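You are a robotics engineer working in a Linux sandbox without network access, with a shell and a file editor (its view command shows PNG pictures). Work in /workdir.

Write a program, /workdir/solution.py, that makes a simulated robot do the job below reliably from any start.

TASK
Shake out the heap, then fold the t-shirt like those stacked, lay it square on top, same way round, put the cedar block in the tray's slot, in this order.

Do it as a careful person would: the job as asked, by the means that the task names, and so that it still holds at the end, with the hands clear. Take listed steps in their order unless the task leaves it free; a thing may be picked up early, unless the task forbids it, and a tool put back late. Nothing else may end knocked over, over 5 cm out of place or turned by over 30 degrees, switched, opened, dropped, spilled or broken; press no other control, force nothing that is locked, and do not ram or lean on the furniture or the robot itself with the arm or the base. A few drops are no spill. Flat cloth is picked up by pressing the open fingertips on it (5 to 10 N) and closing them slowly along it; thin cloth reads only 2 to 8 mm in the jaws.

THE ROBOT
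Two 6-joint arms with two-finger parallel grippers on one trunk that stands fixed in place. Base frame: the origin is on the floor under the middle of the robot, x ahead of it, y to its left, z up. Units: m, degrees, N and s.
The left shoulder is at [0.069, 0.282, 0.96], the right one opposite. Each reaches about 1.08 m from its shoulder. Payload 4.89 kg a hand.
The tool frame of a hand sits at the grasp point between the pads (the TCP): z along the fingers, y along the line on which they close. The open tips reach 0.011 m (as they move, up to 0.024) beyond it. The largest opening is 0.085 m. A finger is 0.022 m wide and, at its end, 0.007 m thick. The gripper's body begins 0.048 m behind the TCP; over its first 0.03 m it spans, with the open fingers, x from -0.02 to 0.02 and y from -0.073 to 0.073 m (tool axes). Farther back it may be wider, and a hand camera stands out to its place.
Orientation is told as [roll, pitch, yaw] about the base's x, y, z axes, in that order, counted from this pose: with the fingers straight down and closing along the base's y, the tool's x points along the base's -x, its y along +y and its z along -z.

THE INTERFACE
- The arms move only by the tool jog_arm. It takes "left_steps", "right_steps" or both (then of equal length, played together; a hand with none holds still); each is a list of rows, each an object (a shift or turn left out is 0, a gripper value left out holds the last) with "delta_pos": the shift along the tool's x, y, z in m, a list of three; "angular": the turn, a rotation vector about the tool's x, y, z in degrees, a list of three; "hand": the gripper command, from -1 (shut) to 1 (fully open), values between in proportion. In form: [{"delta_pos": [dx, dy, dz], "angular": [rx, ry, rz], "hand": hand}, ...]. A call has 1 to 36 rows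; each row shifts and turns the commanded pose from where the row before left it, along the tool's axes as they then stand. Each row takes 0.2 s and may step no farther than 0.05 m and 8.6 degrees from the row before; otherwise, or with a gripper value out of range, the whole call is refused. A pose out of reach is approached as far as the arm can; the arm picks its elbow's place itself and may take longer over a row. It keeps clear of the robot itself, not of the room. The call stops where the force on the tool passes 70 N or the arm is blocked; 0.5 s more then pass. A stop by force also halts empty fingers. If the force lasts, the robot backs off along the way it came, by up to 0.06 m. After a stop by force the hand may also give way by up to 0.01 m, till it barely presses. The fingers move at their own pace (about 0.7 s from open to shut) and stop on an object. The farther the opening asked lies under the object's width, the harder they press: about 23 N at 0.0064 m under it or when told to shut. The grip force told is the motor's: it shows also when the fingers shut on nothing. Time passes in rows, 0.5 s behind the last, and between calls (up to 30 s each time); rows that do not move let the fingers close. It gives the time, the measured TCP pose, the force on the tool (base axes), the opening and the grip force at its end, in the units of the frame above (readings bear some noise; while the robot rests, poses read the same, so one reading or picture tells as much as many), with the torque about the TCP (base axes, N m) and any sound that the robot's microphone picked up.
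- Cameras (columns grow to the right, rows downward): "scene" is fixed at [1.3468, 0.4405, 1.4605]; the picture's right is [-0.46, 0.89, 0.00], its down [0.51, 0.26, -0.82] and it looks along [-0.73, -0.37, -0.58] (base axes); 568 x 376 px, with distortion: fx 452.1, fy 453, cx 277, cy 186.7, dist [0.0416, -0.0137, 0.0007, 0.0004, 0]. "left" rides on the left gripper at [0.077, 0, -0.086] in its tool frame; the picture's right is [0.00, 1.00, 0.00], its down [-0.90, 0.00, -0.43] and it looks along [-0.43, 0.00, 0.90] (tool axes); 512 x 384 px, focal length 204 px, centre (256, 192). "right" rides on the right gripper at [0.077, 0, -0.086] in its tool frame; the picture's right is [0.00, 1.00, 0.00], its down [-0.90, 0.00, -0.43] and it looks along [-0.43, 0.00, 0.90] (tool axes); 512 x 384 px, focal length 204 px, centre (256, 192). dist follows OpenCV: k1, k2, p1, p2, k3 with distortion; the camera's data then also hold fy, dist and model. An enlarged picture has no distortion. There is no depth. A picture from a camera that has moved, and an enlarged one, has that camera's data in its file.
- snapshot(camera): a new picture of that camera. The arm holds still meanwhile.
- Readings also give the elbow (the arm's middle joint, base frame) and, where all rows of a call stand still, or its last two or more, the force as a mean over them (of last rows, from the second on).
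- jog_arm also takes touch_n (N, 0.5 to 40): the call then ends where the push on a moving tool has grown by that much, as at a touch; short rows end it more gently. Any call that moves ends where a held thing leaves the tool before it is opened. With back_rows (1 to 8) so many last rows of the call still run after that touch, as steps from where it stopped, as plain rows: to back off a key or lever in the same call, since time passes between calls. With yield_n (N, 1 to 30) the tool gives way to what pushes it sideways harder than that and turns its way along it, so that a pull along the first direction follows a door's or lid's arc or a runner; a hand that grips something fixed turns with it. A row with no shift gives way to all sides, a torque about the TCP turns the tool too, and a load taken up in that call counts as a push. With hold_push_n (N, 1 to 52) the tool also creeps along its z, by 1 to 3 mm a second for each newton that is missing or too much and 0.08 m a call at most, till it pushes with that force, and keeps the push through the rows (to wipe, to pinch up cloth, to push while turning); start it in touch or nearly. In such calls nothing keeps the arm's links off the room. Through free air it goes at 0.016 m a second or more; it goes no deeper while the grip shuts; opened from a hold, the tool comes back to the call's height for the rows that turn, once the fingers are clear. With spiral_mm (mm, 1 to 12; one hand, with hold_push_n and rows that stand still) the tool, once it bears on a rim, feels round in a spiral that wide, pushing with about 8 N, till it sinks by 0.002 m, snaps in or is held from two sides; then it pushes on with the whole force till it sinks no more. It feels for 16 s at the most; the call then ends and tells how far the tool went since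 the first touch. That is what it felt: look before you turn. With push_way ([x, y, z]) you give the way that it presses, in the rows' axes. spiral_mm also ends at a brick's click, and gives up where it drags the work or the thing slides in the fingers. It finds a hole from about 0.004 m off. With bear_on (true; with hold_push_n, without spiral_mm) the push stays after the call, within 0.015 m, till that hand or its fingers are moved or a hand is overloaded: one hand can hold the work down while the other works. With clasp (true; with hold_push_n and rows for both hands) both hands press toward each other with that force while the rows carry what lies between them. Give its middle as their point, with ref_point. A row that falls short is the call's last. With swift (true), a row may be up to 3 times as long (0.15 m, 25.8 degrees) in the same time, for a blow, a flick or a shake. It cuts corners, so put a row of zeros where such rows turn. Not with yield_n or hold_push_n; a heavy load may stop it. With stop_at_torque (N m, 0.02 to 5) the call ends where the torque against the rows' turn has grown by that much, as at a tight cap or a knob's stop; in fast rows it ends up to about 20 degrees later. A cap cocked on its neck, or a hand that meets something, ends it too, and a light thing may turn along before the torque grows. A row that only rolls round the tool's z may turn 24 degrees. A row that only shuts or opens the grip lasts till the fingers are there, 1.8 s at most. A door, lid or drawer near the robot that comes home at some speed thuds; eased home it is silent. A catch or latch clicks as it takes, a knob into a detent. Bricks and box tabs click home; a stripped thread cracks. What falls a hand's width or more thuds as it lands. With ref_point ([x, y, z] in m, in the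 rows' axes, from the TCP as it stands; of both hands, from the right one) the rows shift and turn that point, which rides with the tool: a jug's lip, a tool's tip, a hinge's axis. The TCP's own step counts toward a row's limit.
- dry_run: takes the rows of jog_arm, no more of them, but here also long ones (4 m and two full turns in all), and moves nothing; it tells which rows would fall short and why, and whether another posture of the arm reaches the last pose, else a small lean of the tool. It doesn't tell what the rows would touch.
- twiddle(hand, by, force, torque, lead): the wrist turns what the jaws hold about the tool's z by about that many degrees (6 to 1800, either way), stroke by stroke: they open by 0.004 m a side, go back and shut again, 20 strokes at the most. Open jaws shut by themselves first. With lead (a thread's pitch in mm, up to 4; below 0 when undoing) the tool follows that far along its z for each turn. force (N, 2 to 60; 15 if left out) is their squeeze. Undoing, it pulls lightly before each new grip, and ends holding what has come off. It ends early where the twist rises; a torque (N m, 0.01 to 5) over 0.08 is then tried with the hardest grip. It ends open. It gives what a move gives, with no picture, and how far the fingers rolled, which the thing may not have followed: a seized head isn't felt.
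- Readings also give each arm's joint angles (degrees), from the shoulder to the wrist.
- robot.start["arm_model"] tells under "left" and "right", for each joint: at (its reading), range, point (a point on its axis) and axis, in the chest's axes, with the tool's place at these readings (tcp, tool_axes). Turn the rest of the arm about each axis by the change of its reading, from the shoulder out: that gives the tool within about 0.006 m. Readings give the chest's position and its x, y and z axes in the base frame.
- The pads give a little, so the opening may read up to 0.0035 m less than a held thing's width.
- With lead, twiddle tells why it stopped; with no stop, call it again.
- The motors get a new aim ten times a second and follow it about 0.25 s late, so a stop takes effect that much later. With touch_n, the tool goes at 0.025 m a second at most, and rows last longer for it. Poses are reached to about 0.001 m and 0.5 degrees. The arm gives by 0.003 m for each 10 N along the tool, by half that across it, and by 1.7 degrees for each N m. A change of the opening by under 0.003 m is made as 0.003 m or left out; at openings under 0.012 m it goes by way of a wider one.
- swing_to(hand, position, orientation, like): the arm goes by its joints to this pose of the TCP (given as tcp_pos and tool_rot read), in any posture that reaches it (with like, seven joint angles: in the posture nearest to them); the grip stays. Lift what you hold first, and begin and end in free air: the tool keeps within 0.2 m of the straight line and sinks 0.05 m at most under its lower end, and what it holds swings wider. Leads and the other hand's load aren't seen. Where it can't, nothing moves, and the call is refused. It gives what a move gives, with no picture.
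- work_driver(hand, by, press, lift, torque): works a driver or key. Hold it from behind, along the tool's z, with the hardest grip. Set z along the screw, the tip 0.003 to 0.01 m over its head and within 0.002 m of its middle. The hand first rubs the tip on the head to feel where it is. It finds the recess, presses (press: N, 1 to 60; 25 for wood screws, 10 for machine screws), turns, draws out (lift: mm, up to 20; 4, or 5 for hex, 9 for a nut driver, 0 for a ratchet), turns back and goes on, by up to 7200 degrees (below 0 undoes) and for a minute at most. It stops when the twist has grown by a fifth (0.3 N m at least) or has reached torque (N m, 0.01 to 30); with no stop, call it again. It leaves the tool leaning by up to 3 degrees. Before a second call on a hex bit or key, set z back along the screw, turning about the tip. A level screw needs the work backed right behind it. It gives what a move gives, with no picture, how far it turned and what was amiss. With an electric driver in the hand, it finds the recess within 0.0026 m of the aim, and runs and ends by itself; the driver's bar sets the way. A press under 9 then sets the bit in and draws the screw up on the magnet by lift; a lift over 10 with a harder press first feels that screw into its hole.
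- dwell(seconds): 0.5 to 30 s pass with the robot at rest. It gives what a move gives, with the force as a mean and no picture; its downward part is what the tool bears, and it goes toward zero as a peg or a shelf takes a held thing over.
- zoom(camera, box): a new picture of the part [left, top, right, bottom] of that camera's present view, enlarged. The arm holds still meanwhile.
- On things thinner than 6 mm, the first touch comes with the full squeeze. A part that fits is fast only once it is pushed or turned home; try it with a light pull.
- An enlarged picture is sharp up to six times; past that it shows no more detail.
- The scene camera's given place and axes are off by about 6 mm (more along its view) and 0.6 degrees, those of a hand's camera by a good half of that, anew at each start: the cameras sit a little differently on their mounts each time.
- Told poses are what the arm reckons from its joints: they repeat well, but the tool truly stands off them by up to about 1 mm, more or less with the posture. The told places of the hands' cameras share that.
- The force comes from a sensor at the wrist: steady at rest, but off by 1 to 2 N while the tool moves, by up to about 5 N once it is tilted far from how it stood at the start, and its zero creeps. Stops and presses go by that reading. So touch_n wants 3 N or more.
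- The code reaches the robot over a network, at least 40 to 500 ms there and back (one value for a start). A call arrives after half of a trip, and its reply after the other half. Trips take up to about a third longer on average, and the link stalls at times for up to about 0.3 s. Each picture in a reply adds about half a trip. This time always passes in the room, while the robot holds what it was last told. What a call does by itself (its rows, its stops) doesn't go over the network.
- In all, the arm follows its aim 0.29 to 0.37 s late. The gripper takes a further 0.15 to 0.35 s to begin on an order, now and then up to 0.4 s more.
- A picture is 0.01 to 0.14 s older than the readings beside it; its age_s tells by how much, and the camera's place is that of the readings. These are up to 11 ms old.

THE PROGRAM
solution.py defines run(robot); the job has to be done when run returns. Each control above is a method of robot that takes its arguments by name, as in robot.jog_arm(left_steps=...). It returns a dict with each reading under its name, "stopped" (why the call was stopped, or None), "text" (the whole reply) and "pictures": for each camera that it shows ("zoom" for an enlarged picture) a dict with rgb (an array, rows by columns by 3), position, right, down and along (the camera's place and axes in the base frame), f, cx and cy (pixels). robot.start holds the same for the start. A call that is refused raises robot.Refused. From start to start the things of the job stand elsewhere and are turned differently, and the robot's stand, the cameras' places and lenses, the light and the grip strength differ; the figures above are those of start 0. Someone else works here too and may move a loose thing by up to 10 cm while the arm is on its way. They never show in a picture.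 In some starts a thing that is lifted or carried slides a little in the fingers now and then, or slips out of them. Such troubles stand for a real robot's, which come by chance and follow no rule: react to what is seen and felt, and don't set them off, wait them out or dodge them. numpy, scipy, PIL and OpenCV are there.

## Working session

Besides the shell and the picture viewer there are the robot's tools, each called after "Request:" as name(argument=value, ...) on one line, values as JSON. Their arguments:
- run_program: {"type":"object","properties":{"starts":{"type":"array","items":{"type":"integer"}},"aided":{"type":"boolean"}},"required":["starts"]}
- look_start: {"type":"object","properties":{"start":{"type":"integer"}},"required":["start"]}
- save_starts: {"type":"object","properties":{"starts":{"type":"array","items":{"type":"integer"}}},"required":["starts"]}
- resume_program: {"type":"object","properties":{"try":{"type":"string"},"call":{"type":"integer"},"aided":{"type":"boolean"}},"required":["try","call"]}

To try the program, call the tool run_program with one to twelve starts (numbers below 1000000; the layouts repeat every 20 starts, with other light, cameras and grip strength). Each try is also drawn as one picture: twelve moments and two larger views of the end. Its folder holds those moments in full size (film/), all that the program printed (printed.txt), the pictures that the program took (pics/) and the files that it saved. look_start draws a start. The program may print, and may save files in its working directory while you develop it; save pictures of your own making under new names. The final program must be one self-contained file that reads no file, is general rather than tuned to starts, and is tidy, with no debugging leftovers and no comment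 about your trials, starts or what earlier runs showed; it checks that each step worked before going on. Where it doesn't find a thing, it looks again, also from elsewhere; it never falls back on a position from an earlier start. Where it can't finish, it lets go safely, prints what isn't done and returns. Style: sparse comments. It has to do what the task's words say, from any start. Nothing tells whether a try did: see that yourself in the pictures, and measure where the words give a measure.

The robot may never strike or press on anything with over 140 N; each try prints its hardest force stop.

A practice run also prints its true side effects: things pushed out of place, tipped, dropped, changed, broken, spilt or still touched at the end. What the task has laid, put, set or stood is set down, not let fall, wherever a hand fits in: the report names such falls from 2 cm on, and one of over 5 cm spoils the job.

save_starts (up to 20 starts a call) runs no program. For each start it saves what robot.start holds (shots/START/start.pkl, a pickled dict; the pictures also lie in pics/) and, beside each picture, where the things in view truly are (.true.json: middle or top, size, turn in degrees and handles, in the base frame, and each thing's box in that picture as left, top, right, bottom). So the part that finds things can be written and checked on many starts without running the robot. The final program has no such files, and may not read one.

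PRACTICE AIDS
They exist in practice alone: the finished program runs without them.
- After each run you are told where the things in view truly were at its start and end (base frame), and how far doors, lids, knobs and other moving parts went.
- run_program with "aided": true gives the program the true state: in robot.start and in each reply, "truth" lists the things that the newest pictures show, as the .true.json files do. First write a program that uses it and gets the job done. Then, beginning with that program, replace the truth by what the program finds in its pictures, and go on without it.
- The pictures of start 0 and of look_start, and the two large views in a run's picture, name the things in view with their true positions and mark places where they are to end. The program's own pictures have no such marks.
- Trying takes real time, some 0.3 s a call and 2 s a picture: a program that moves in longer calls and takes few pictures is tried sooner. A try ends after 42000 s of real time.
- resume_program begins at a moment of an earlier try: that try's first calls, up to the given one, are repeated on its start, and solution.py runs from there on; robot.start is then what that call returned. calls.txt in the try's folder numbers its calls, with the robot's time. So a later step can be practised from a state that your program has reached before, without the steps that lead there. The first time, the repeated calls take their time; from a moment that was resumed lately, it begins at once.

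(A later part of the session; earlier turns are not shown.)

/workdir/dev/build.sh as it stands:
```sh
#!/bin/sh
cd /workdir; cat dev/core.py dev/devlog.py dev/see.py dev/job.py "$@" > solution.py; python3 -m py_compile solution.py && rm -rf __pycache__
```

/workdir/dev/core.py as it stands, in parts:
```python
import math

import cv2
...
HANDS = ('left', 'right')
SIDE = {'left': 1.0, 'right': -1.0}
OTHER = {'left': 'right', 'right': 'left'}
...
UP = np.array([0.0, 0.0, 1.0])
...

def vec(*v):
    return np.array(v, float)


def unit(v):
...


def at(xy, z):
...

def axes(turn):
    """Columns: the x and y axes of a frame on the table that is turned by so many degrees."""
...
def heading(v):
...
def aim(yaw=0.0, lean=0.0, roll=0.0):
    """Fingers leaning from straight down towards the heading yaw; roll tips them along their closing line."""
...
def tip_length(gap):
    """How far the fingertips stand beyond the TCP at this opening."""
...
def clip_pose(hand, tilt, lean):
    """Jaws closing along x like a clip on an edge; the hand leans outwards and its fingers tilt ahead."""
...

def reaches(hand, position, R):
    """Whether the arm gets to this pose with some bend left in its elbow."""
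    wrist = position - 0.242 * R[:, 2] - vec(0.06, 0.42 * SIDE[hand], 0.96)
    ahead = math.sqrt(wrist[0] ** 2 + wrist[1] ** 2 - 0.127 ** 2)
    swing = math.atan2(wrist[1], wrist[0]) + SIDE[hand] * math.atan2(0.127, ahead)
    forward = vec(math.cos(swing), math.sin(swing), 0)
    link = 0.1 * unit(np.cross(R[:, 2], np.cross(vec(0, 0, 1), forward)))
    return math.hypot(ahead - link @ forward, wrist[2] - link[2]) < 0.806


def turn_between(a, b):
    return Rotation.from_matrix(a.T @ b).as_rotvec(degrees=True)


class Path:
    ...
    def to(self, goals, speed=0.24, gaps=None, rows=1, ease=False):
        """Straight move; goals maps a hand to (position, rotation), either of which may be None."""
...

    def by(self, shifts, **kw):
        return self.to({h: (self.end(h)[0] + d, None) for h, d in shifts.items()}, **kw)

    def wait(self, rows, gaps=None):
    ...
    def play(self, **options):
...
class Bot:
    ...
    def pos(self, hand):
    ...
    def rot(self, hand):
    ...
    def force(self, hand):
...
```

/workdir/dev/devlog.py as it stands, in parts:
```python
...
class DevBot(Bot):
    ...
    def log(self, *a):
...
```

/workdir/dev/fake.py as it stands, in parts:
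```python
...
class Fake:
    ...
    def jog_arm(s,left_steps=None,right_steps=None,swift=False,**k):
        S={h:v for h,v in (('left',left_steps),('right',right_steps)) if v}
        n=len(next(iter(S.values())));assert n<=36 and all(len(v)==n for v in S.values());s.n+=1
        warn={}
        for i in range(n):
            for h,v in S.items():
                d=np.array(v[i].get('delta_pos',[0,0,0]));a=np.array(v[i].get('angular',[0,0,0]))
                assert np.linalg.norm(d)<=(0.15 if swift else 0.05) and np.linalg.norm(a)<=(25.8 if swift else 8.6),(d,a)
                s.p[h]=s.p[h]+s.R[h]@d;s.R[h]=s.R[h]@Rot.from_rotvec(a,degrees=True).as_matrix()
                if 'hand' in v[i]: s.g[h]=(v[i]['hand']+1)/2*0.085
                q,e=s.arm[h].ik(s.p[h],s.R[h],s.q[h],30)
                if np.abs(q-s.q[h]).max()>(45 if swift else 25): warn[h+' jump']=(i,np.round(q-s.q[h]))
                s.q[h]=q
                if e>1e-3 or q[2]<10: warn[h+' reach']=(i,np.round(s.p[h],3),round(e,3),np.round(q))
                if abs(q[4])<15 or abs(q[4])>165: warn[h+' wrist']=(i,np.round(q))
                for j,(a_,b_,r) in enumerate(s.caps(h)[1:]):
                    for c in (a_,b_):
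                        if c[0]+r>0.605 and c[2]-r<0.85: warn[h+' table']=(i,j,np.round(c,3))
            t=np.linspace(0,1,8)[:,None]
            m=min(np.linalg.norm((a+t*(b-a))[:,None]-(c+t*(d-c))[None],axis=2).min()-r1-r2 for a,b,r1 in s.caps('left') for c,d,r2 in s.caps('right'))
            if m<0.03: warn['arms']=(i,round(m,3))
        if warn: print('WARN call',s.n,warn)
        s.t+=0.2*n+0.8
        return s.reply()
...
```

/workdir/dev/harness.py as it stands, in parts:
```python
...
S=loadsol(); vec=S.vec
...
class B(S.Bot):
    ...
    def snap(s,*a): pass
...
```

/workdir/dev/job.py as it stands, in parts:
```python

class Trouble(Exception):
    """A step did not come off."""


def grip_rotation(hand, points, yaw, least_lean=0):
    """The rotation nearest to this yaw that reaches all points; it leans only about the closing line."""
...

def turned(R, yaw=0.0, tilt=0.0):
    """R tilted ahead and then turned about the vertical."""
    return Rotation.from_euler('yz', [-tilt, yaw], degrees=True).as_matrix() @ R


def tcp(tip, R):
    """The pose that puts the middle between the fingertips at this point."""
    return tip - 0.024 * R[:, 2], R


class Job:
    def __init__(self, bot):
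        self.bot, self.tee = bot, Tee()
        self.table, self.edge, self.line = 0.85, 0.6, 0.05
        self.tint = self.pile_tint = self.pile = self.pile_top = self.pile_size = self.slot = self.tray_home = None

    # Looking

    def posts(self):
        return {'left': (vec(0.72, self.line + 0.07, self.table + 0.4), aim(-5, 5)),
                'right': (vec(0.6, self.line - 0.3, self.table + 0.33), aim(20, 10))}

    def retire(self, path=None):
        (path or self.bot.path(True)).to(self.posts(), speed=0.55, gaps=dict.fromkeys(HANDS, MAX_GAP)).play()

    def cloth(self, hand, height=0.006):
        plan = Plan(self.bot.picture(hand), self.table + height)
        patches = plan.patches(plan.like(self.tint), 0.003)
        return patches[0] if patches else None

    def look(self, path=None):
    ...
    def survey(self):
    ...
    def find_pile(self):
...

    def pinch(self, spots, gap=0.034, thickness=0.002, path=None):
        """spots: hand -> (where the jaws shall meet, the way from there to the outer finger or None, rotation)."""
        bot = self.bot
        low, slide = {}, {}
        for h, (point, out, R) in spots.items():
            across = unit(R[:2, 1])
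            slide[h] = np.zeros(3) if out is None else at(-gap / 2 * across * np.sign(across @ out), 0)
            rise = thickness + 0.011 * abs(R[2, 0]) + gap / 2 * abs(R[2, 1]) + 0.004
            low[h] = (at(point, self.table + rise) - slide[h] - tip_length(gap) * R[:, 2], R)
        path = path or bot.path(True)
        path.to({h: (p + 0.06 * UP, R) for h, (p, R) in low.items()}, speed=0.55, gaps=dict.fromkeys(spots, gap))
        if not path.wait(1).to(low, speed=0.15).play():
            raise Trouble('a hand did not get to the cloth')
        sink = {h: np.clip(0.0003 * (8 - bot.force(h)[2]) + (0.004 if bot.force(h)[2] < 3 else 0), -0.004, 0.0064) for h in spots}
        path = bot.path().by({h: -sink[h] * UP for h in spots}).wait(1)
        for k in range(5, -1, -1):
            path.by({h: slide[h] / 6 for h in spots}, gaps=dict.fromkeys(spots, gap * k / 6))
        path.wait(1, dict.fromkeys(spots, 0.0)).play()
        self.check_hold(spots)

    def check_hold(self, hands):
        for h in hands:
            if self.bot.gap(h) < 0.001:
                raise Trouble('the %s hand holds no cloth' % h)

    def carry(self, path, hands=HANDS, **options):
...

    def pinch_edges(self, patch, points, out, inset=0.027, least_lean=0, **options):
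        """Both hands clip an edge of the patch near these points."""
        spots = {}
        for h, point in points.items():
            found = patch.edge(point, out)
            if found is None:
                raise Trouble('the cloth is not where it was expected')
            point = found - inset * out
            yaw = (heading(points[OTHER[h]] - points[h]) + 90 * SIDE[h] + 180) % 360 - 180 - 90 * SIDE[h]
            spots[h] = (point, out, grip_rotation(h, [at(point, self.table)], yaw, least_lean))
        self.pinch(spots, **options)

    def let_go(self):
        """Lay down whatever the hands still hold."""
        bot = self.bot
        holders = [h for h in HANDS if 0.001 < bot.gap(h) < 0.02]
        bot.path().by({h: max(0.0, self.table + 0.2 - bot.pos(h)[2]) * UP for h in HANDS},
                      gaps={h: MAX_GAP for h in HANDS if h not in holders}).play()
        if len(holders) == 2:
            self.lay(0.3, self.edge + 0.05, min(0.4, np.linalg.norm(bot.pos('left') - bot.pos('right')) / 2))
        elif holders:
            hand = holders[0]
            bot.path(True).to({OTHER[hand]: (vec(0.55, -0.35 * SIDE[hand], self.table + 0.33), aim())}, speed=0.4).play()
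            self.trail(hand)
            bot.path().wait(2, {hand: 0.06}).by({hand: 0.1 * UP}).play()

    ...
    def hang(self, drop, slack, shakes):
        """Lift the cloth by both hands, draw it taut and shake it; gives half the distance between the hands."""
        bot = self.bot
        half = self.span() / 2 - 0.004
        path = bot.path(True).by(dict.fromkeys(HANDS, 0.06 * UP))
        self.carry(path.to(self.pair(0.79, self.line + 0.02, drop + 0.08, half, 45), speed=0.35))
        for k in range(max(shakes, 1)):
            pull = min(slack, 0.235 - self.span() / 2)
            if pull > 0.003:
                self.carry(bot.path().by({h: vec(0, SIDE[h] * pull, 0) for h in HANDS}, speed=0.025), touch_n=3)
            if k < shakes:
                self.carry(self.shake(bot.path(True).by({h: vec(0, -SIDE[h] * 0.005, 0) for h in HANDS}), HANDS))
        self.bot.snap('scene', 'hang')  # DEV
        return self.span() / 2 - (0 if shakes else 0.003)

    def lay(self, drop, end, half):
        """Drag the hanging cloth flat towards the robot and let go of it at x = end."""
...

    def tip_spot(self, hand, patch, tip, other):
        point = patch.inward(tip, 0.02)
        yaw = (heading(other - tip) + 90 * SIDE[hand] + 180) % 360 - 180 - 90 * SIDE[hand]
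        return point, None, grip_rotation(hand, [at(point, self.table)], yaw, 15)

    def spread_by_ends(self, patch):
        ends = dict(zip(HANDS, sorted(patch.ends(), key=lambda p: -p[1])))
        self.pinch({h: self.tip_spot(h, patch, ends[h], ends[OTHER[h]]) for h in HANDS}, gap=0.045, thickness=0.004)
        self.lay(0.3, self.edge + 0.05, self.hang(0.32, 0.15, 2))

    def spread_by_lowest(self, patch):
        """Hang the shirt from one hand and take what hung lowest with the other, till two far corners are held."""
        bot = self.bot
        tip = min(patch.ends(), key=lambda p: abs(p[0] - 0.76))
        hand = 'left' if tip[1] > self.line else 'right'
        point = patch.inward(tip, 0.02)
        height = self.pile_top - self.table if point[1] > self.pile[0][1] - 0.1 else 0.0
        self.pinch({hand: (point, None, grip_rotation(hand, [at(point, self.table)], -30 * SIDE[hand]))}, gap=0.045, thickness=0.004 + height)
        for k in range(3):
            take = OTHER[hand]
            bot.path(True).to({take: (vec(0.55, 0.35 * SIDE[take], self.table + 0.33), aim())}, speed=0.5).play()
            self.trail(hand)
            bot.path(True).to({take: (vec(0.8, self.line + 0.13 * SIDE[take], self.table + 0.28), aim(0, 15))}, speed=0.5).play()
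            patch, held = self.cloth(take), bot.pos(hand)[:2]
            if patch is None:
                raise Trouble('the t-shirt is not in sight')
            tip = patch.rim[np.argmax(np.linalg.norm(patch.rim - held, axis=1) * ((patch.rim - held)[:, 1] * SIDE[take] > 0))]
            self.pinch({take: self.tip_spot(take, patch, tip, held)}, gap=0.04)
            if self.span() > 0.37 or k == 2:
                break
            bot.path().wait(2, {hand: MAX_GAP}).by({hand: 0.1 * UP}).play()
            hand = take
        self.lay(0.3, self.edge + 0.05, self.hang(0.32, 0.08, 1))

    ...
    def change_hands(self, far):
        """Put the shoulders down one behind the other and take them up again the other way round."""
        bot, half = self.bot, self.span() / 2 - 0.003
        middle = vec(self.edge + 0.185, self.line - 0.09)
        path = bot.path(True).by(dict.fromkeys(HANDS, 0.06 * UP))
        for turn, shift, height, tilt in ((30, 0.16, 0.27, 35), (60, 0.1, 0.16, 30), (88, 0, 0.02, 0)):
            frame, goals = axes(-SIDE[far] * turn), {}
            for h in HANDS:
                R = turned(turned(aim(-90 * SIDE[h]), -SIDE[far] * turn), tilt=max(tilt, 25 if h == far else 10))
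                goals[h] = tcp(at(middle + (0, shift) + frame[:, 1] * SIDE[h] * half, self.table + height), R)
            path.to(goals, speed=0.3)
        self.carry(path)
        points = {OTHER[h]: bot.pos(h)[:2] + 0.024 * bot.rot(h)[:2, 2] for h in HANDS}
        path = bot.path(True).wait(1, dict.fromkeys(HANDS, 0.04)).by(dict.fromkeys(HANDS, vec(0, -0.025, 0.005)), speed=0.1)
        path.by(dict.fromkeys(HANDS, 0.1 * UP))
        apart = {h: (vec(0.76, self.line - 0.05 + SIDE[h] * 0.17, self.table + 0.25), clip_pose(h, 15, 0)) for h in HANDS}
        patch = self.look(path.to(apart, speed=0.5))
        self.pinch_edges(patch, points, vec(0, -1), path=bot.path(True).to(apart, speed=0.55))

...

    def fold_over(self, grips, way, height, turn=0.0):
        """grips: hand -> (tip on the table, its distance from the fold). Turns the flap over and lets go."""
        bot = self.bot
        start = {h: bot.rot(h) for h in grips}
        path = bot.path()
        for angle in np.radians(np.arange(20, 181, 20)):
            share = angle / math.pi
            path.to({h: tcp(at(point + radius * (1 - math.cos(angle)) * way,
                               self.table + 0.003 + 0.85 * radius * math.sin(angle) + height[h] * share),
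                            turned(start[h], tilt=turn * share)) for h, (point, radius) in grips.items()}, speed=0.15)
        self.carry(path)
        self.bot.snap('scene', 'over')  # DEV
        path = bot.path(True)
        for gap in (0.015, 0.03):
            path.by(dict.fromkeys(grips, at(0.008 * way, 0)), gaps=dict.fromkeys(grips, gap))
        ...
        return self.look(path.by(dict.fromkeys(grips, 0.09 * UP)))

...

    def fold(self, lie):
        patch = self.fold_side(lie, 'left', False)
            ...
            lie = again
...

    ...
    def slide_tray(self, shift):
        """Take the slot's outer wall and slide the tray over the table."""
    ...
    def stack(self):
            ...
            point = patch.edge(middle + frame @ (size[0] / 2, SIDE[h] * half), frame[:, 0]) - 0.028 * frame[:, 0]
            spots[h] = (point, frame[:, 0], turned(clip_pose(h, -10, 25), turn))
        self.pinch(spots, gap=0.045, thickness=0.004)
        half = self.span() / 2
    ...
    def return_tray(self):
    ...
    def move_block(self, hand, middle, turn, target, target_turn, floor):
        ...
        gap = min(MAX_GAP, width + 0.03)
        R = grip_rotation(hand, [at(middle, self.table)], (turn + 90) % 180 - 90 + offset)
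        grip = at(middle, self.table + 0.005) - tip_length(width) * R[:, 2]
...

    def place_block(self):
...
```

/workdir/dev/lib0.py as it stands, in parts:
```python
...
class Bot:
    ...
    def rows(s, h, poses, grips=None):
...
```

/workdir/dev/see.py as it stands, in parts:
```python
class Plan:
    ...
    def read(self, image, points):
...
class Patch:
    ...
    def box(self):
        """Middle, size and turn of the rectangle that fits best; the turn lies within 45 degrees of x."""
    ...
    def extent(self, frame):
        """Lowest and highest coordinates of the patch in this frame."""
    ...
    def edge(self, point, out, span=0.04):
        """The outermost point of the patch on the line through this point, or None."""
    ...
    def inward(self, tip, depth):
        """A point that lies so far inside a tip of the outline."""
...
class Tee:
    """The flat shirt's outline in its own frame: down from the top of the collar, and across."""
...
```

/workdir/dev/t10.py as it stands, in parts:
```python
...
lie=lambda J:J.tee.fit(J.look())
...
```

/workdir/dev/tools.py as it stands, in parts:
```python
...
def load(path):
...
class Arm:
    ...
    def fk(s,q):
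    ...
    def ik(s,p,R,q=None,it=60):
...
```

```bash
cd /workdir/dev; ./build.sh; timeout 500 python3 t10.py
```

```text
== ends
   t=27.2 calls=11
== lowest
   t=32.2 calls=14
== hem
WARN call 3 {'right reach': (7, array([ 0.923, -0.047,  0.882]), np.float64(0.035), array([ 10.,  80.,   2.,  81.,  70., -84.])), 'right table': (5, 0, array([ 0.887, -0.078,  0.891]))}
WARN call 4 {'right reach': (2, array([ 0.92 , -0.047,  0.875]), np.float64(0.0), array([ 10.,  77.,   7.,  86.,  70., -84.]))}
WARN call 5 {'right reach': (1, array([ 0.906, -0.048,  0.935]), np.float64(0.0), array([ 10.,  71.,  10.,  83.,  70., -83.]))}
   t=19.0 calls=9
== hem2
WARN call 3 {'right reach': (7, array([0.874, 0.025, 0.881]), np.float64(0.016), array([ 16.,  79.,   2.,  80.,  75., -87.])), 'right table': (5, 0, array([ 0.842, -0.004,  0.896]))}
WARN call 4 {'right reach': (2, array([0.872, 0.024, 0.875]), np.float64(0.0), array([ 16.,  75.,  10.,  86.,  75., -87.]))}
   t=19.0 calls=9
== diag
   t=19.4 calls=9
== far up
WARN call 3 {'right reach': (7, array([ 0.907, -0.061,  0.88 ]), np.float64(0.013), array([ 13.,  78.,   2.,  80.,  85., -77.])), 'right table': (5, 0, array([ 0.868, -0.077,  0.895]))}
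WARN call 4 {'right reach': (1, array([ 0.907, -0.061,  0.874]), np.float64(0.0), array([ 13.,  77.,   4.,  82.,  85., -77.]))}
WARN call 5 {'right reach': (1, array([ 0.89 , -0.061,  0.934]), np.float64(0.0), array([ 14.,  70.,   9.,  81.,  85., -77.]))}
   t=19.0 calls=9
== far down
WARN call 3 {'right reach': (7, array([ 0.907, -0.061,  0.88 ]), np.float64(0.013), array([ 13.,  78.,   2.,  80.,  85., -77.])), 'right table': (5, 0, array([ 0.868, -0.077,  0.895]))}
WARN call 4 {'right reach': (1, array([ 0.907, -0.061,  0.874]), np.float64(0.0), array([ 13.,  77.,   4.,  82.,  85., -77.]))}
WARN call 5 {'right reach': (1, array([ 0.89 , -0.061,  0.934]), np.float64(0.0), array([ 14.,  70.,   9.,  81.,  85., -77.])), 'arms': (13, np.float64(-0.037))}
WARN call 6 {'arms': (7, np.float64(0.028))}
WARN call 7 {'arms': (12, np.float64(-0.028))}
WARN call 8 {'arms': (8, np.float64(-0.027))}
WARN call 9 {'arms': (4, np.float64(0.02))}
   t=33.4 calls=13
== near up
WARN call 5 {'arms': (13, np.float64(-0.044))}
WARN call 6 {'arms': (7, np.float64(0.022))}
WARN call 7 {'arms': (12, np.float64(-0.024)), 'left reach': (10, array([ 0.887, -0.029,  0.941]), np.float64(0.052), array([  21.,   77.,    2.,   84.,   93., -161.]))}
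WARN call 8 {'arms': (8, np.float64(-0.025))}
WARN call 9 {'arms': (4, np.float64(0.016))}
   t=33.4 calls=13
== fold
WARN call 3 {'arms': (8, np.float64(0.025))}
WARN call 4 {'arms': (8, np.float64(0.02))}
WARN call 5 {'arms': (10, np.float64(0.027))}
FOLD1 0.9413970893199652 [0.606 0.048] [1.    0.001]
WARN call 7 {'arms': (7, np.float64(-0.015))}
WARN call 8 {'arms': (8, np.float64(-0.022))}
WARN call 9 {'arms': (9, np.float64(0.018))}
FOLD2 [0.807 0.05 ] [0.372 0.178] 0.0
WARN call 11 {'left reach': (7, array([0.982, 0.122, 0.883]), np.float64(0.026), array([  4.,  81.,   2.,  90.,  66., -69.])), 'left table': (5, 0, array([0.943, 0.154, 0.9  ])), 'right reach': (7, array([ 0.981, -0.026,  0.883]), np.float64(0.067), array([  8.,  85.,   2.,  97.,  58., -62.])), 'right table': (7, 4, array([ 0.937, -0.133,  0.864]))}
WARN call 12 {'left reach': (2, array([0.979, 0.122, 0.877]), np.float64(0.0), array([  4.,  77.,   9.,  95.,  66., -69.])), 'right reach': (3, array([ 0.975, -0.024,  0.876]), np.float64(0.0), array([  8.,  80.,   7., 103.,  58., -62.])), 'right table': (1, 4, array([ 0.939, -0.133,  0.863]))}
FOLD3 [0.706 0.05 ] [0.202 0.178] 0.0
   t=36.8 calls=14
== stack
STACKED [0.695 0.062] [0.172 0.15 ] 0.0 (array([0.73, 0.35]), 6.0)
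   t=19.8 calls=8
== tray
   t=10.8 calls=6
== letgo
   t=1.0 calls=2
```

View /workdir/start0/pics/000_scene.png

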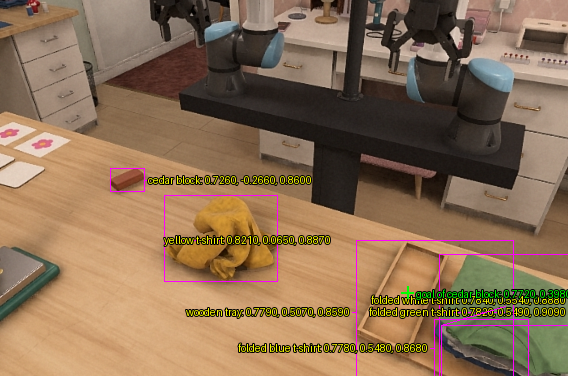

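```bash
cd /workdir/dev; python3 - <<'E'
import re
s=open('core.py').read()
a=s.index('def reaches('); b=s.index('def turn_between')
s=s[:a]+'''def joints(hand, position, R):
    """The elbow and the three wrist joints at this pose, or None if it leaves the elbow too little bend."""
    shoulder, wrist = vec(0.06, 0.42 * SIDE[hand], 0.96), position - 0.242 * R[:, 2]
    dx, dy, _ = wrist - shoulder
    swing = math.atan2(dy, dx) + SIDE[hand] * math.asin(0.127 / math.hypot(dx, dy))
    lateral = vec(-math.sin(swing), math.cos(swing), 0)
    second = wrist - 0.1 * unit(np.cross(R[:, 2], lateral))
    first = second + 0.127 * SIDE[hand] * lateral
    span, way = np.linalg.norm(first - shoulder), unit(first - shoulder)
    if span > 0.806:
        return None
    along = (0.425 ** 2 - 0.392 ** 2 + span ** 2) / (2 * span)
    return [shoulder + along * way + math.sqrt(0.425 ** 2 - along ** 2) * np.cross(way, lateral), first, second, wrist]


def reaches(hand, position, R):
    return joints(hand, position, R) is not None


def bulk(hand, position, R):
    """Balls that cover the forearm and the hand, as rows of centre and radius."""
    line = joints(hand, position, R) + [position - 0.09 * R[:, 2]]
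    links = np.vstack([np.linspace(a, b, n) for a, b, n in zip(line, line[1:], (9, 3, 3, 4))])
    parts = np.array([(0, 0, 0.01), (0, 0.03, -0.03), (0, -0.03, -0.03), (0, 0.04, -0.07), (0, -0.04, -0.07), (0.075, 0, -0.09)])
    return np.vstack([np.c_[links, np.full(len(links), 0.05)], np.c_[position + parts @ R.T, np.full(len(parts), 0.025)]])


def clearance(a, b):
    return (np.linalg.norm(a[..., None, :3] - b[..., None, :, :3], axis=-1) - a[..., None, 3] - b[..., None, :, 3]).min()


'''+s[b:]
open('core.py','w').write(s)
E
cat > t11.py <<'E'
from lib import *
for h in HANDS:
    A=Arm(h)
    for p,R in ((vec(0.8,0.05,0.9),aim(20,20)),(vec(0.7,0.1,1.2),clip_pose(h,60,10))):
        q,e=A.ik(p,R); pts=A.fk(q)[2]
        print(h,e,'\n',pts[2:],'\n',np.array(joints(h,p,R)))
import time; t=time.time()
for i in range(1000): b=bulk('left',vec(0.8,0.05,0.9),aim(20,20))
print(time.time()-t); t=time.time()
for i in range(1000): clearance(np.array([b,b,b]),np.array([b,b,b]))
print(time.time()-t)
E
python3 t11.py
```

```text
left 5.793889661235067e-07 
 [[0.342 0.304 1.256]
 [0.678 0.175 1.101]
 [0.632 0.056 1.101]
 [0.754 0.033 1.034]] 
 [[0.344 0.308 1.255]
 [0.679 0.175 1.101]
 [0.632 0.057 1.101]
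 [0.722 0.022 1.127]]
left 5.142338269435239e-06 
 [[0.137 0.388 1.377]
 [0.485 0.278 1.232]
 [0.446 0.157 1.232]
 [0.579 0.125 1.27 ]] 
 [[0.141 0.393 1.376]
 [0.487 0.278 1.232]
 [0.447 0.158 1.232]
 [0.494 0.142 1.319]]
right 6.268138158084058e-05 
 [[ 0.354 -0.281  1.234]
 [ 0.688 -0.133  1.093]
 [ 0.636 -0.017  1.093]
 [ 0.754  0.033  1.034]] 
 [[ 0.356 -0.285  1.233]
 [ 0.689 -0.133  1.093]
 [ 0.637 -0.017  1.093]
 [ 0.722  0.022  1.127]]
right 2.0941373033547847e-06 
 [[ 0.218 -0.297  1.335]
 [ 0.525 -0.076  1.234]
 [ 0.451  0.027  1.234]
 [ 0.579  0.075  1.27 ]] 
 [[ 0.222 -0.301  1.335]
 [ 0.526 -0.076  1.234]
 [ 0.451  0.027  1.234]
 [ 0.494  0.058  1.319]]
0.1197507381439209
0.05836081504821777
```

```bash
cd /workdir/dev; python3 - <<'E'
s=open('core.py').read()
s=s.replace("import math\n","import itertools\nimport math\n")
s=s.replace('''    """The elbow and the three wrist joints at this pose, or None if it leaves the elbow too little bend."""''','''    """The shoulder, the elbow and the three wrist joints at this pose."""''')
s=s.replace('''    if span > 0.806:
        return None
    along = (0.425 ** 2 - 0.392 ** 2 + span ** 2) / (2 * span)
    return [shoulder + along * way + math.sqrt(0.425 ** 2 - along ** 2) * np.cross(way, lateral), first, second, wrist]
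''','''    along = min(0.425, (0.425 ** 2 - 0.392 ** 2 + span ** 2) / (2 * span))
    elbow = shoulder + along * way + math.sqrt(0.425 ** 2 - along ** 2) * np.cross(way, lateral)
    return [shoulder, elbow, first, second, wrist]
''')
s=s.replace('''    return joints(hand, position, R) is not None
''','''    """Whether the arm gets to this pose with some bend left in its elbow."""
    shoulder, _, first, _, _ = joints(hand, position, R)
    return np.linalg.norm(first - shoulder) < 0.806
''')
s=s.replace("line = joints(hand, position, R) + [","line = joints(hand, position, R)[1:] + [")
s=s.replace('''def turn_between(a, b):''','''def tcp(tip, R):
    """The pose that puts the middle between the fingertips at this point."""
    return tip - 0.024 * R[:, 2], R


def postures(routes, yaws, least_lean=0):
    """For each hand a rotation near its yaw, leaning only about the closing line, with which the
    fingertips can follow their route while the arms keep apart."""
    options = []
    for hand, route in routes.items():
        radial = heading(route[0][:2] - vec(0.06, 0.42 * SIDE[hand]))
        options.append([])
        for turn, lean in itertools.product(range(-75, 76, 15), range(least_lean or -35, 41, 5)):
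            R = aim(yaws[hand] + turn, lean)
            if abs(yaws[hand] + turn - radial) < 168 and all(reaches(hand, *tcp(p, R)) for p in route):
                cost = abs(lean - least_lean) + 2 * max(0, abs(lean) - 30) + abs(turn) + turn ** 2 / 60
                options[-1].append((cost, R, np.array([bulk(hand, *tcp(p, R)) for p in route])))
    for choice in sorted(itertools.product(*options), key=lambda c: sum(option[0] for option in c)):
        if len(choice) == 1 or clearance(choice[0][2], choice[1][2]) > 0.02:
            return {hand: option[1] for hand, option in zip(routes, choice)}
    raise Trouble('a point is out of reach')


def turn_between(a, b):''')
s=s.replace('''def vec(*v):''','''class Trouble(Exception):
    """A step did not come off."""


def vec(*v):''')
s=s.replace('''    def by(self, shifts, **kw):''','''    def room(self, first=0):
        """How near the arms come to each other from this row on."""
        return min(clearance(*(bulk(h, *row[h][:2]) for h in HANDS)) for row in self.rows[first:])

    def dodge(self, goals, **kw):
        """Move the hands together if the arms stay apart that way, else one after the other."""
        first, tried = len(self.rows), []
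        singly = [{h: goal} for h, goal in goals.items()]
        for order in ([goals], singly, singly[::-1]):
            del self.rows[first:]
            for part in order:
                self.to(part, **kw)
            if self.room(first) > 0.012:
                return self
            tried.append((self.room(first), self.rows[first:]))
        self.rows[first:] = max(tried, key=lambda t: t[0])[1]
        return self

    def by(self, shifts, **kw):''')
open('core.py','w').write(s)

s=open('job.py').read()
a=s.index('class Trouble'); b=s.index('def turned(')
s=s[:a]+s[b:]
a=s.index('def tcp('); b=s.index('class Job')
s=s[:a]+'''def facing(hand, way):
    """The heading of this direction, counted the way round that the hand's wrist prefers."""
    return (heading(way) + 90 * SIDE[hand] + 180) % 360 - 180 - 90 * SIDE[hand]


'''+s[b:]
s=s.replace("(path or self.bot.path(True)).to(self.posts(), speed=0.55","(path or self.bot.path(True)).dodge(self.posts(), speed=0.55")
a=s.index('    def pinch(self'); b=s.index('    def check_hold')
s=s[:a]+'''    def pinch(self, spots, gap=0.034, thickness=0.002, least_lean=0, onward=None, path=None):
        """spots: hand -> (where the jaws shall meet, the way from there to the outer finger or None, yaw).
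        onward: hand -> points that the fingertips have to reach next."""
        bot = self.bot
        routes = {}
        for h, (point, out, _) in spots.items():
            first = at(point if out is None else point + gap / 2 * out, self.table)
            routes[h] = [first, first + 0.065 * UP] + (onward[h] if onward else [])
        rotations = postures(routes, {h: spot[2] for h, spot in spots.items()}, least_lean)
        low, slide = {}, {}
        for h, (point, out, _) in spots.items():
            R = rotations[h]
            across = unit(R[:2, 1])
            slide[h] = np.zeros(3) if out is None else at(-gap / 2 * across * np.sign(across @ out), 0)
            rise = thickness + 0.011 * abs(R[2, 0]) + 0.004
            low[h] = (at(point, self.table + rise) - slide[h] - tip_length(gap) * R[:, 2], R)
        path = path or bot.path(True)
        path.dodge({h: (p + 0.055 * UP, R) for h, (p, R) in low.items()}, speed=0.55, gaps=dict.fromkeys(spots, gap))
        if not path.wait(1).to(low, speed=0.15).play():
            raise Trouble('a hand did not get to the cloth')
        sink = {h: np.clip(0.0003 * (8 - bot.force(h)[2]) + (0.004 if bot.force(h)[2] < 3 else 0), -0.004, 0.0064) for h in spots}
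        path = bot.path().by({h: -sink[h] * UP for h in spots}).wait(1)
        for k in range(5, -1, -1):
            path.by({h: slide[h] / 6 for h in spots}, gaps=dict.fromkeys(spots, gap * k / 6))
        path.wait(1, dict.fromkeys(spots, 0.0)).play()
        self.check_hold(spots)

'''+s[b:]
a=s.index('    def pinch_edges'); b=s.index('    def let_go')
s=s[:a]+'''    def pinch_edges(self, patch, points, out, inset=0.027, **options):
        """Both hands clip an edge of the patch near these points."""
        spots = {}
        for h, point in points.items():
            found = patch.edge(point, out)
            if found is None:
                raise Trouble('the cloth is not where it was expected')
            spots[h] = (found - inset * out, out, facing(h, points[OTHER[h]] - point))
        self.pinch(spots, **options)

'''+s[b:]
a=s.index('    def tip_spot'); b=s.index('    def spread_by_lowest')
s=s[:a]+'''    def spread_by_ends(self, patch):
        ends = dict(zip(HANDS, sorted(patch.ends(), key=lambda p: -p[1])))
        spots = {h: (patch.inward(ends[h], 0.02), None, facing(h, ends[OTHER[h]] - ends[h])) for h in HANDS}
        self.pinch(spots, gap=0.045, thickness=0.004, least_lean=15)
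        self.lay(0.3, self.edge + 0.05, self.hang(0.32, 0.15, 2))

'''+s[b:]
s=s.replace("self.pinch({hand: (point, None, grip_rotation(hand, [at(point, self.table)], -30 * SIDE[hand]))}, gap","self.pinch({hand: (point, None, -30 * SIDE[hand])}, gap")
s=s.replace("self.pinch({take: self.tip_spot(take, patch, tip, held)}, gap=0.04)","self.pinch({take: (patch.inward(tip, 0.02), None, facing(take, held - tip))}, gap=0.04, least_lean=15)")
a=s.index('    def fold_over'); b=s.index('    def fold(self')
s=s[:a]+'''    def arc(self, point, radius, way, height, share):
        angle = share * math.pi
        return at(point + radius * (1 - math.cos(angle)) * way, self.table + 0.003 + 0.85 * radius * math.sin(angle) + height * share)

    def fold_over(self, flaps, way, mirror=False, **options):
        """flaps: hand -> (point, its distance from the fold, height at the end, yaw). Turns the flap over."""
        bot = self.bot
        onward = {h: [self.arc(point, radius, way, height, share) for share in (0.3, 0.6, 1.0)]
                  for h, (point, radius, height, _) in flaps.items()}
        self.pinch({h: (flap[0], -way, flap[3]) for h, flap in flaps.items()}, onward=None if mirror else onward, **options)
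        start = {h: bot.rot(h) for h in HANDS}
        twist = {h: 2 * ((heading(way) - heading(R[:, 1]) + 90) % 180 - 90) * mirror for h, R in start.items()}
        path = bot.path()
        for share in np.linspace(0, 1, 10)[1:]:
            path.to({h: tcp(self.arc(point, radius, way, height, share), turned(start[h], twist[h] * share))
                     for h, (point, radius, height, _) in flaps.items()}, speed=0.15)
        self.carry(path)
        self.bot.snap('scene', 'over')  # DEV
        path = bot.path(True)
        for gap in (0.015, 0.03):
            path.by(dict.fromkeys(HANDS, at(0.008 * way, 0)), gaps=dict.fromkeys(HANDS, gap))
        path.wait(1, dict.fromkeys(HANDS, 0.03)).by(dict.fromkeys(HANDS, at(0.02 * way, 0.004)), speed=0.08)
        return self.look(path.by(dict.fromkeys(HANDS, 0.09 * UP)))

    def fold_side(self, lie, hand, second):
        """This hand takes the hem corner on its own side, the other one the sleeve."""
        s = SIDE[hand]
        out = s * lie.frame[:, 1]
        half = self.pile_size[1] / 2
        flaps = {}
        for h, down, inset, width, height in ((hand, Tee.LENGTH - 0.02, 0.024, half - 0.008, 0.014),
                                              (OTHER[hand], 0.125, 0.03, half - 0.002, 0.026 if second else 0.018)):
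            spine = lie.origin + down * lie.frame[:, 0]
            found = lie.patch.edge(spine + 0.16 * out, out, 0.08)
            if found is None:
                raise Trouble('the side of the shirt is not where it was expected')
            point = found - inset * out
            flaps[h] = (point, (point - spine) @ out - (width + 0.005), height, heading(lie.frame[:, 0]))
        return self.fold_over(flaps, -out, gap=0.032, least_lean=15)

    def fold_in_half(self, patch):
        _, _, turn = patch.box()
        frame = axes(turn)
        (top, _), (bottom, _) = patch.extent(frame)
        local = patch.points @ frame
        sides = np.percentile(local[(local[:, 0] > bottom - 0.06), 1], [99, 1])
        fold = top + self.pile_size[0] + 0.012
        flaps = {}
        for h, side in zip(HANDS, sides):
            point = patch.edge(frame @ (bottom, side - SIDE[h] * 0.03), frame[:, 0]) - 0.027 * frame[:, 0]
            flaps[h] = (point, point @ frame[:, 0] - fold, 0.036, turn - 75 * SIDE[h])
        return self.fold_over(flaps, -frame[:, 0], mirror=True, gap=0.04, thickness=0.004, least_lean=25)

'''+s[b:]
s=s.replace("spots[h] = (point, frame[:, 0], turned(clip_pose(h, -10, 25), turn))\n        self.pinch(spots, gap=0.045, thickness=0.004)","spots[h] = (point, frame[:, 0], turn - 90 * SIDE[h])\n        self.pinch(spots, gap=0.045, thickness=0.004, least_lean=25)")
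s=s.replace("R = grip_rotation(hand, [at(middle, self.table)], (turn + 90) % 180 - 90 + offset)","R = postures({hand: [at(middle, self.table + z) for z in (0, 0.1)]}, {hand: (turn + 90) % 180 - 90 + offset})[hand]")
open('job.py','w').write(s)
s=open('fake.py').read()
s=s.replace("if m<0.03:","if m<0.005:")
open('fake.py','w').write(s)
s=open('harness.py').read()
s+='''
_p=S.postures
def post(routes,yaws,least_lean=0):
    r=_p(routes,yaws,least_lean)
    print('   postures',{h:(np.round(routes[h][0][:2],2).tolist(),'want',round(yaws[h]),'yaw',round(S.heading(R[:,1])-90),'lean',round(np.degrees(np.arcsin(-R[2,0])))) for h,R in r.items()})
    return r
S.postures=post
'''
open('harness.py','w').write(s)
E
./build.sh; timeout 500 python3 t10.py
```

```text
== ends
   postures {'left': ([0.9, 0.18], 'want', -111, 'yaw', -111, 'lean', 15), 'right': ([0.83, -0.0], 'want', 69, 'yaw', 69, 'lean', 15)}
   t=27.2 calls=11
== lowest
   postures {'right': ([0.67, -0.12], 'want', 30, 'yaw', 30, 'lean', 0)}
   postures {'left': ([0.63, 0.26], 'want', -71, 'yaw', -71, 'lean', 15)}
   t=32.2 calls=14
== hem
   postures {'left': ([0.91, 0.2], 'want', -86, 'yaw', -86, 'lean', 0), 'right': ([0.92, -0.04], 'want', 94, 'yaw', 79, 'lean', 25)}
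   t=19.0 calls=9
== hem2
   postures {'left': ([0.82, 0.27], 'want', -77, 'yaw', -77, 'lean', 0), 'right': ([0.87, 0.03], 'want', 103, 'yaw', 88, 'lean', 20)}
   t=19.0 calls=9
== diag
   postures {'left': ([0.86, 0.08], 'want', -122, 'yaw', -122, 'lean', 0), 'right': ([0.75, -0.1], 'want', 58, 'yaw', 58, 'lean', 0)}
   t=19.4 calls=9
== far up
   postures {'left': ([0.91, 0.16], 'want', -90, 'yaw', -90, 'lean', 5), 'right': ([0.91, -0.06], 'want', 90, 'yaw', -270, 'lean', 20)}
   t=19.0 calls=9
== far down
   postures {'left': ([0.91, 0.16], 'want', -90, 'yaw', -90, 'lean', 5), 'right': ([0.91, -0.06], 'want', 90, 'yaw', -270, 'lean', 20)}
WARN call 5 {'arms': (13, np.float64(-0.037))}
WARN call 6 {'arms': (6, np.float64(-0.009))}
   postures {'right': ([0.89, -0.03], 'want', 182, 'yaw', -178, 'lean', -10), 'left': ([0.68, -0.03], 'want', 2, 'yaw', 2, 'lean', 15)}
   t=33.4 calls=13
== near up
   postures {'left': ([0.65, 0.16], 'want', -90, 'yaw', -90, 'lean', 0), 'right': ([0.66, -0.06], 'want', 90, 'yaw', -270, 'lean', 0)}
WARN call 5 {'arms': (13, np.float64(-0.044))}
WARN call 6 {'arms': (6, np.float64(-0.02))}
   postures {'right': ([0.68, -0.03], 'want', -2, 'yaw', -2, 'lean', 20), 'left': ([0.89, -0.03], 'want', -182, 'yaw', -182, 'lean', -15)}
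   t=33.4 calls=13
== fold
   postures {'left': ([0.97, 0.18], 'want', 0, 'yaw', 0, 'lean', 15), 'right': ([0.73, 0.25], 'want', 0, 'yaw', 15, 'lean', 25)}
WARN call 6 {'left reach': (6, array([0.964, 0.071, 0.984]), np.float64(0.184), array([14., 80.,  2., 80., 94., 14.]))}
FOLD1 0.9413970893199652 [0.606 0.048] [1.    0.001]
   postures {'right': ([0.97, -0.08], 'want', 0, 'yaw', 0, 'lean', 25), 'left': ([0.73, -0.15], 'want', 0, 'yaw', 0, 'lean', 35)}
WARN call 10 {'right reach': (6, array([0.961, 0.027, 0.983]), np.float64(0.2), array([21., 82.,  2., 92., 99., 19.]))}
FOLD2 [0.807 0.05 ] [0.372 0.178] 0.0
   postures {'left': ([0.99, 0.11], 'want', -75, 'yaw', -60, 'lean', 30), 'right': ([0.99, -0.01], 'want', 75, 'yaw', 60, 'lean', 35)}
FOLD3 [0.706 0.05 ] [0.202 0.178] 0.0
   t=38.0 calls=14
== stack
   postures {'left': ([0.8, 0.11], 'want', -90, 'yaw', -90, 'lean', 25), 'right': ([0.8, -0.01], 'want', 90, 'yaw', 90, 'lean', 25)}
STACKED [0.695 0.062] [0.172 0.15 ] 0.0 (array([0.73, 0.35]), 6.0)
   t=19.8 calls=8
== tray
   t=10.8 calls=6
== letgo
   t=1.0 calls=2
```

```bash
cd /workdir/dev; python3 - <<'E'
s=open('job.py').read()
a=s.index("        bot, half = self.bot, self.span() / 2 - 0.003"); b=s.index("        points = {OTHER[h]: bot.pos(h)")
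s=s[:a]+'''        bot, half = self.bot, self.span() / 2 - 0.003

        def tips(share, shift, height):
            across = axes(-90 * SIDE[far] * share)[:, 1]
            return {h: at((self.edge + 0.185, self.line + shift) + SIDE[h] * half * across, self.table + height) for h in HANDS}

        stages = [(0.33, 0.07, 0.27), (0.67, 0.01, 0.16), (1, -0.09, 0.02)]
        last = postures({h: [tips(1, -0.09, 0.02)[h], tips(1, -0.115, 0.08)[h]] for h in HANDS},
                        {h: -90 * SIDE[h] - 90 * SIDE[far] for h in HANDS})
        path = bot.path(True).by(dict.fromkeys(HANDS, 0.055 * UP))
        for share, shift, height in stages:
            path.to({h: tcp(tip, turned(turned(last[h], 90 * SIDE[far] * (1 - share)), tilt=45 * (1 - share)))
                     for h, tip in tips(share, shift, height).items()}, speed=0.3)
        self.carry(path)
'''+s[b:]
s=s.replace("""        path.by(dict.fromkeys(HANDS, 0.1 * UP))
        apart =""","""        path.by(dict.fromkeys(HANDS, 0.055 * UP))
        apart =""")
s=s.replace("patch = self.look(path.to(apart, speed=0.5))","patch = self.look(path.dodge(apart, speed=0.5))")
s=s.replace("path = bot.path(True).by(dict.fromkeys(HANDS, 0.06 * UP))","path = bot.path(True).by(dict.fromkeys(HANDS, 0.055 * UP))")
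s=s.replace("""for share in (0.3, 0.6, 1.0)]
""","""for share in (0.3, 0.6, 1.0)]
                  + [at(point + (2 * radius + 0.036) * way, self.table + 0.08)]
""")
s=s.replace("return self.look(path.by(dict.fromkeys(HANDS, 0.09 * UP)))","return self.look(path.by(dict.fromkeys(HANDS, 0.05 * UP)))")
open('job.py','w').write(s)
E
./build.sh; timeout 500 python3 t10.py | sed -n '/far down/,$p'
```

```text
== far down
   postures {'left': ([0.91, 0.16], 'want', -90, 'yaw', -90, 'lean', 5), 'right': ([0.91, -0.06], 'want', 90, 'yaw', -270, 'lean', 20)}
   postures {'left': ([0.89, -0.04], 'want', -180, 'yaw', -180, 'lean', -20), 'right': ([0.68, -0.04], 'want', 0, 'yaw', 0, 'lean', 25)}
   postures {'right': ([0.89, -0.03], 'want', 180, 'yaw', -180, 'lean', -10), 'left': ([0.68, -0.03], 'want', 0, 'yaw', 0, 'lean', 10)}
   t=33.6 calls=13
== near up
   postures {'left': ([0.65, 0.16], 'want', -90, 'yaw', -90, 'lean', 0), 'right': ([0.66, -0.06], 'want', 90, 'yaw', -270, 'lean', 0)}
   postures {'left': ([0.68, -0.04], 'want', 0, 'yaw', 0, 'lean', 15), 'right': ([0.89, -0.04], 'want', 180, 'yaw', -180, 'lean', -10)}
   postures {'right': ([0.68, -0.03], 'want', 0, 'yaw', 0, 'lean', 20), 'left': ([0.89, -0.03], 'want', -180, 'yaw', -180, 'lean', -15)}
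   t=33.2 calls=13
== fold
   postures {'left': ([0.97, 0.18], 'want', 0, 'yaw', -15, 'lean', 20), 'right': ([0.73, 0.25], 'want', 0, 'yaw', 15, 'lean', 25)}
FOLD1 0.9413970893199652 [0.606 0.048] [1.    0.001]
   postures {'right': ([0.97, -0.08], 'want', 0, 'yaw', 30, 'lean', 30), 'left': ([0.73, -0.15], 'want', 0, 'yaw', 0, 'lean', 35)}
FOLD2 [0.807 0.05 ] [0.372 0.178] 0.0
   postures {'left': ([0.99, 0.11], 'want', -75, 'yaw', -60, 'lean', 30), 'right': ([0.99, -0.01], 'want', 75, 'yaw', 60, 'lean', 35)}
FOLD3 [0.706 0.05 ] [0.202 0.178] 0.0
   t=37.2 calls=14
== stack
   postures {'left': ([0.8, 0.11], 'want', -90, 'yaw', -90, 'lean', 25), 'right': ([0.8, -0.01], 'want', 90, 'yaw', 90, 'lean', 25)}
STACKED [0.695 0.062] [0.172 0.15 ] 0.0 (array([0.73, 0.35]), 6.0)
   t=19.8 calls=8
== tray
   t=10.8 calls=6
== letgo
   t=1.0 calls=2
```

```bash
cd /workdir/dev; cat > e6.py <<'E'


def run(robot):
    job = Job(DevBot(robot))
    job.survey()
    b = job.bot
    b.log('TRUE', [(t['name'], t['centre'], t.get('turn')) for t in robot.start['truth'] if 'green' in t['name'] or 'block' in t['name']] if 'truth' in robot.start else '')
    job.slide_tray(vec(-0.04, -0.08))
    job.pile = (job.pile[0] + (-0.04, -0.08), job.pile[1])
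    job.find_pile()
    b.log('TRAY', job.pile, job.slot)
    job.return_tray()
    job.edge -= 0.085
    job.place_block()
    job.retire()
    print('t', b.state['clock'])
E
./build.sh dev/e6.py; python3 -c "
import json;print(json.load(open('/workdir/shots/0/pics/000_scene.true.json'))['things'][:12])" | cut -c1-1500
```

```text
[{'name': 'yellow t-shirt', 'centre': [0.821, 0.065, 0.887], 'corners': [[0.765, 0.146, 0.857], [0.751, 0.027, 0.852], [0.889, -0.024, 0.876], [0.887, 0.11, 0.864]], 'top_z': 0.964, 'own_corners': [[0.888, 0.097, 0.854], [0.819, 0.099, 0.852], [0.757, 0.137, 0.855], [0.856, -0.025, 0.855]], 'lies_open': 0.18, 'neck': [0.758, 0.02, 0.859], 'box': [164, 195, 277, 281]}, {'name': 'cedar block', 'centre': [0.726, -0.266, 0.86], 'size': [0.032, 0.07, 0.02], 'yaw': -108.0, 'tilt': 0, 'foot_top_z': [0.85, 0.87], 'box': [110, 168, 144, 191]}, {'name': "tray's slot", 'top': [0.772, 0.398, 0.858], 'size': [0.068, 0.224], 'yaw': -94.0}, {'name': 'folded green t-shirt', 'centre': [0.782, 0.549, 0.909], 'size': [0.18, 0.199, 0.02], 'yaw': -93.0, 'tilt': 0, 'foot_top_z': [0.899, 0.919], 'box': [439, 254, 570, 377]}, {'name': 'wooden tray', 'centre': [0.779, 0.507, 0.859], 'size': [0.3, 0.24, 0.018], 'yaw': -94.0, 'tilt': 0, 'foot_top_z': [0.85, 0.868], 'box': [356, 240, 513, 381]}, {'name': 'folded white t-shirt', 'centre': [0.784, 0.554, 0.888], 'size': [0.18, 0.199, 0.02], 'yaw': -92.0, 'tilt': 0, 'foot_top_z': [0.876, 0.901], 'box': [441, 325, 570, 382]}, {'name': 'folded blue t-shirt', 'centre': [0.778, 0.548, 0.868], 'size': [0.18, 0.199, 0.02], 'yaw': -95.0, 'tilt': 0, 'foot_top_z': [0.855, 0.88], 'box': [434, 319, 528, 381]}]
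```

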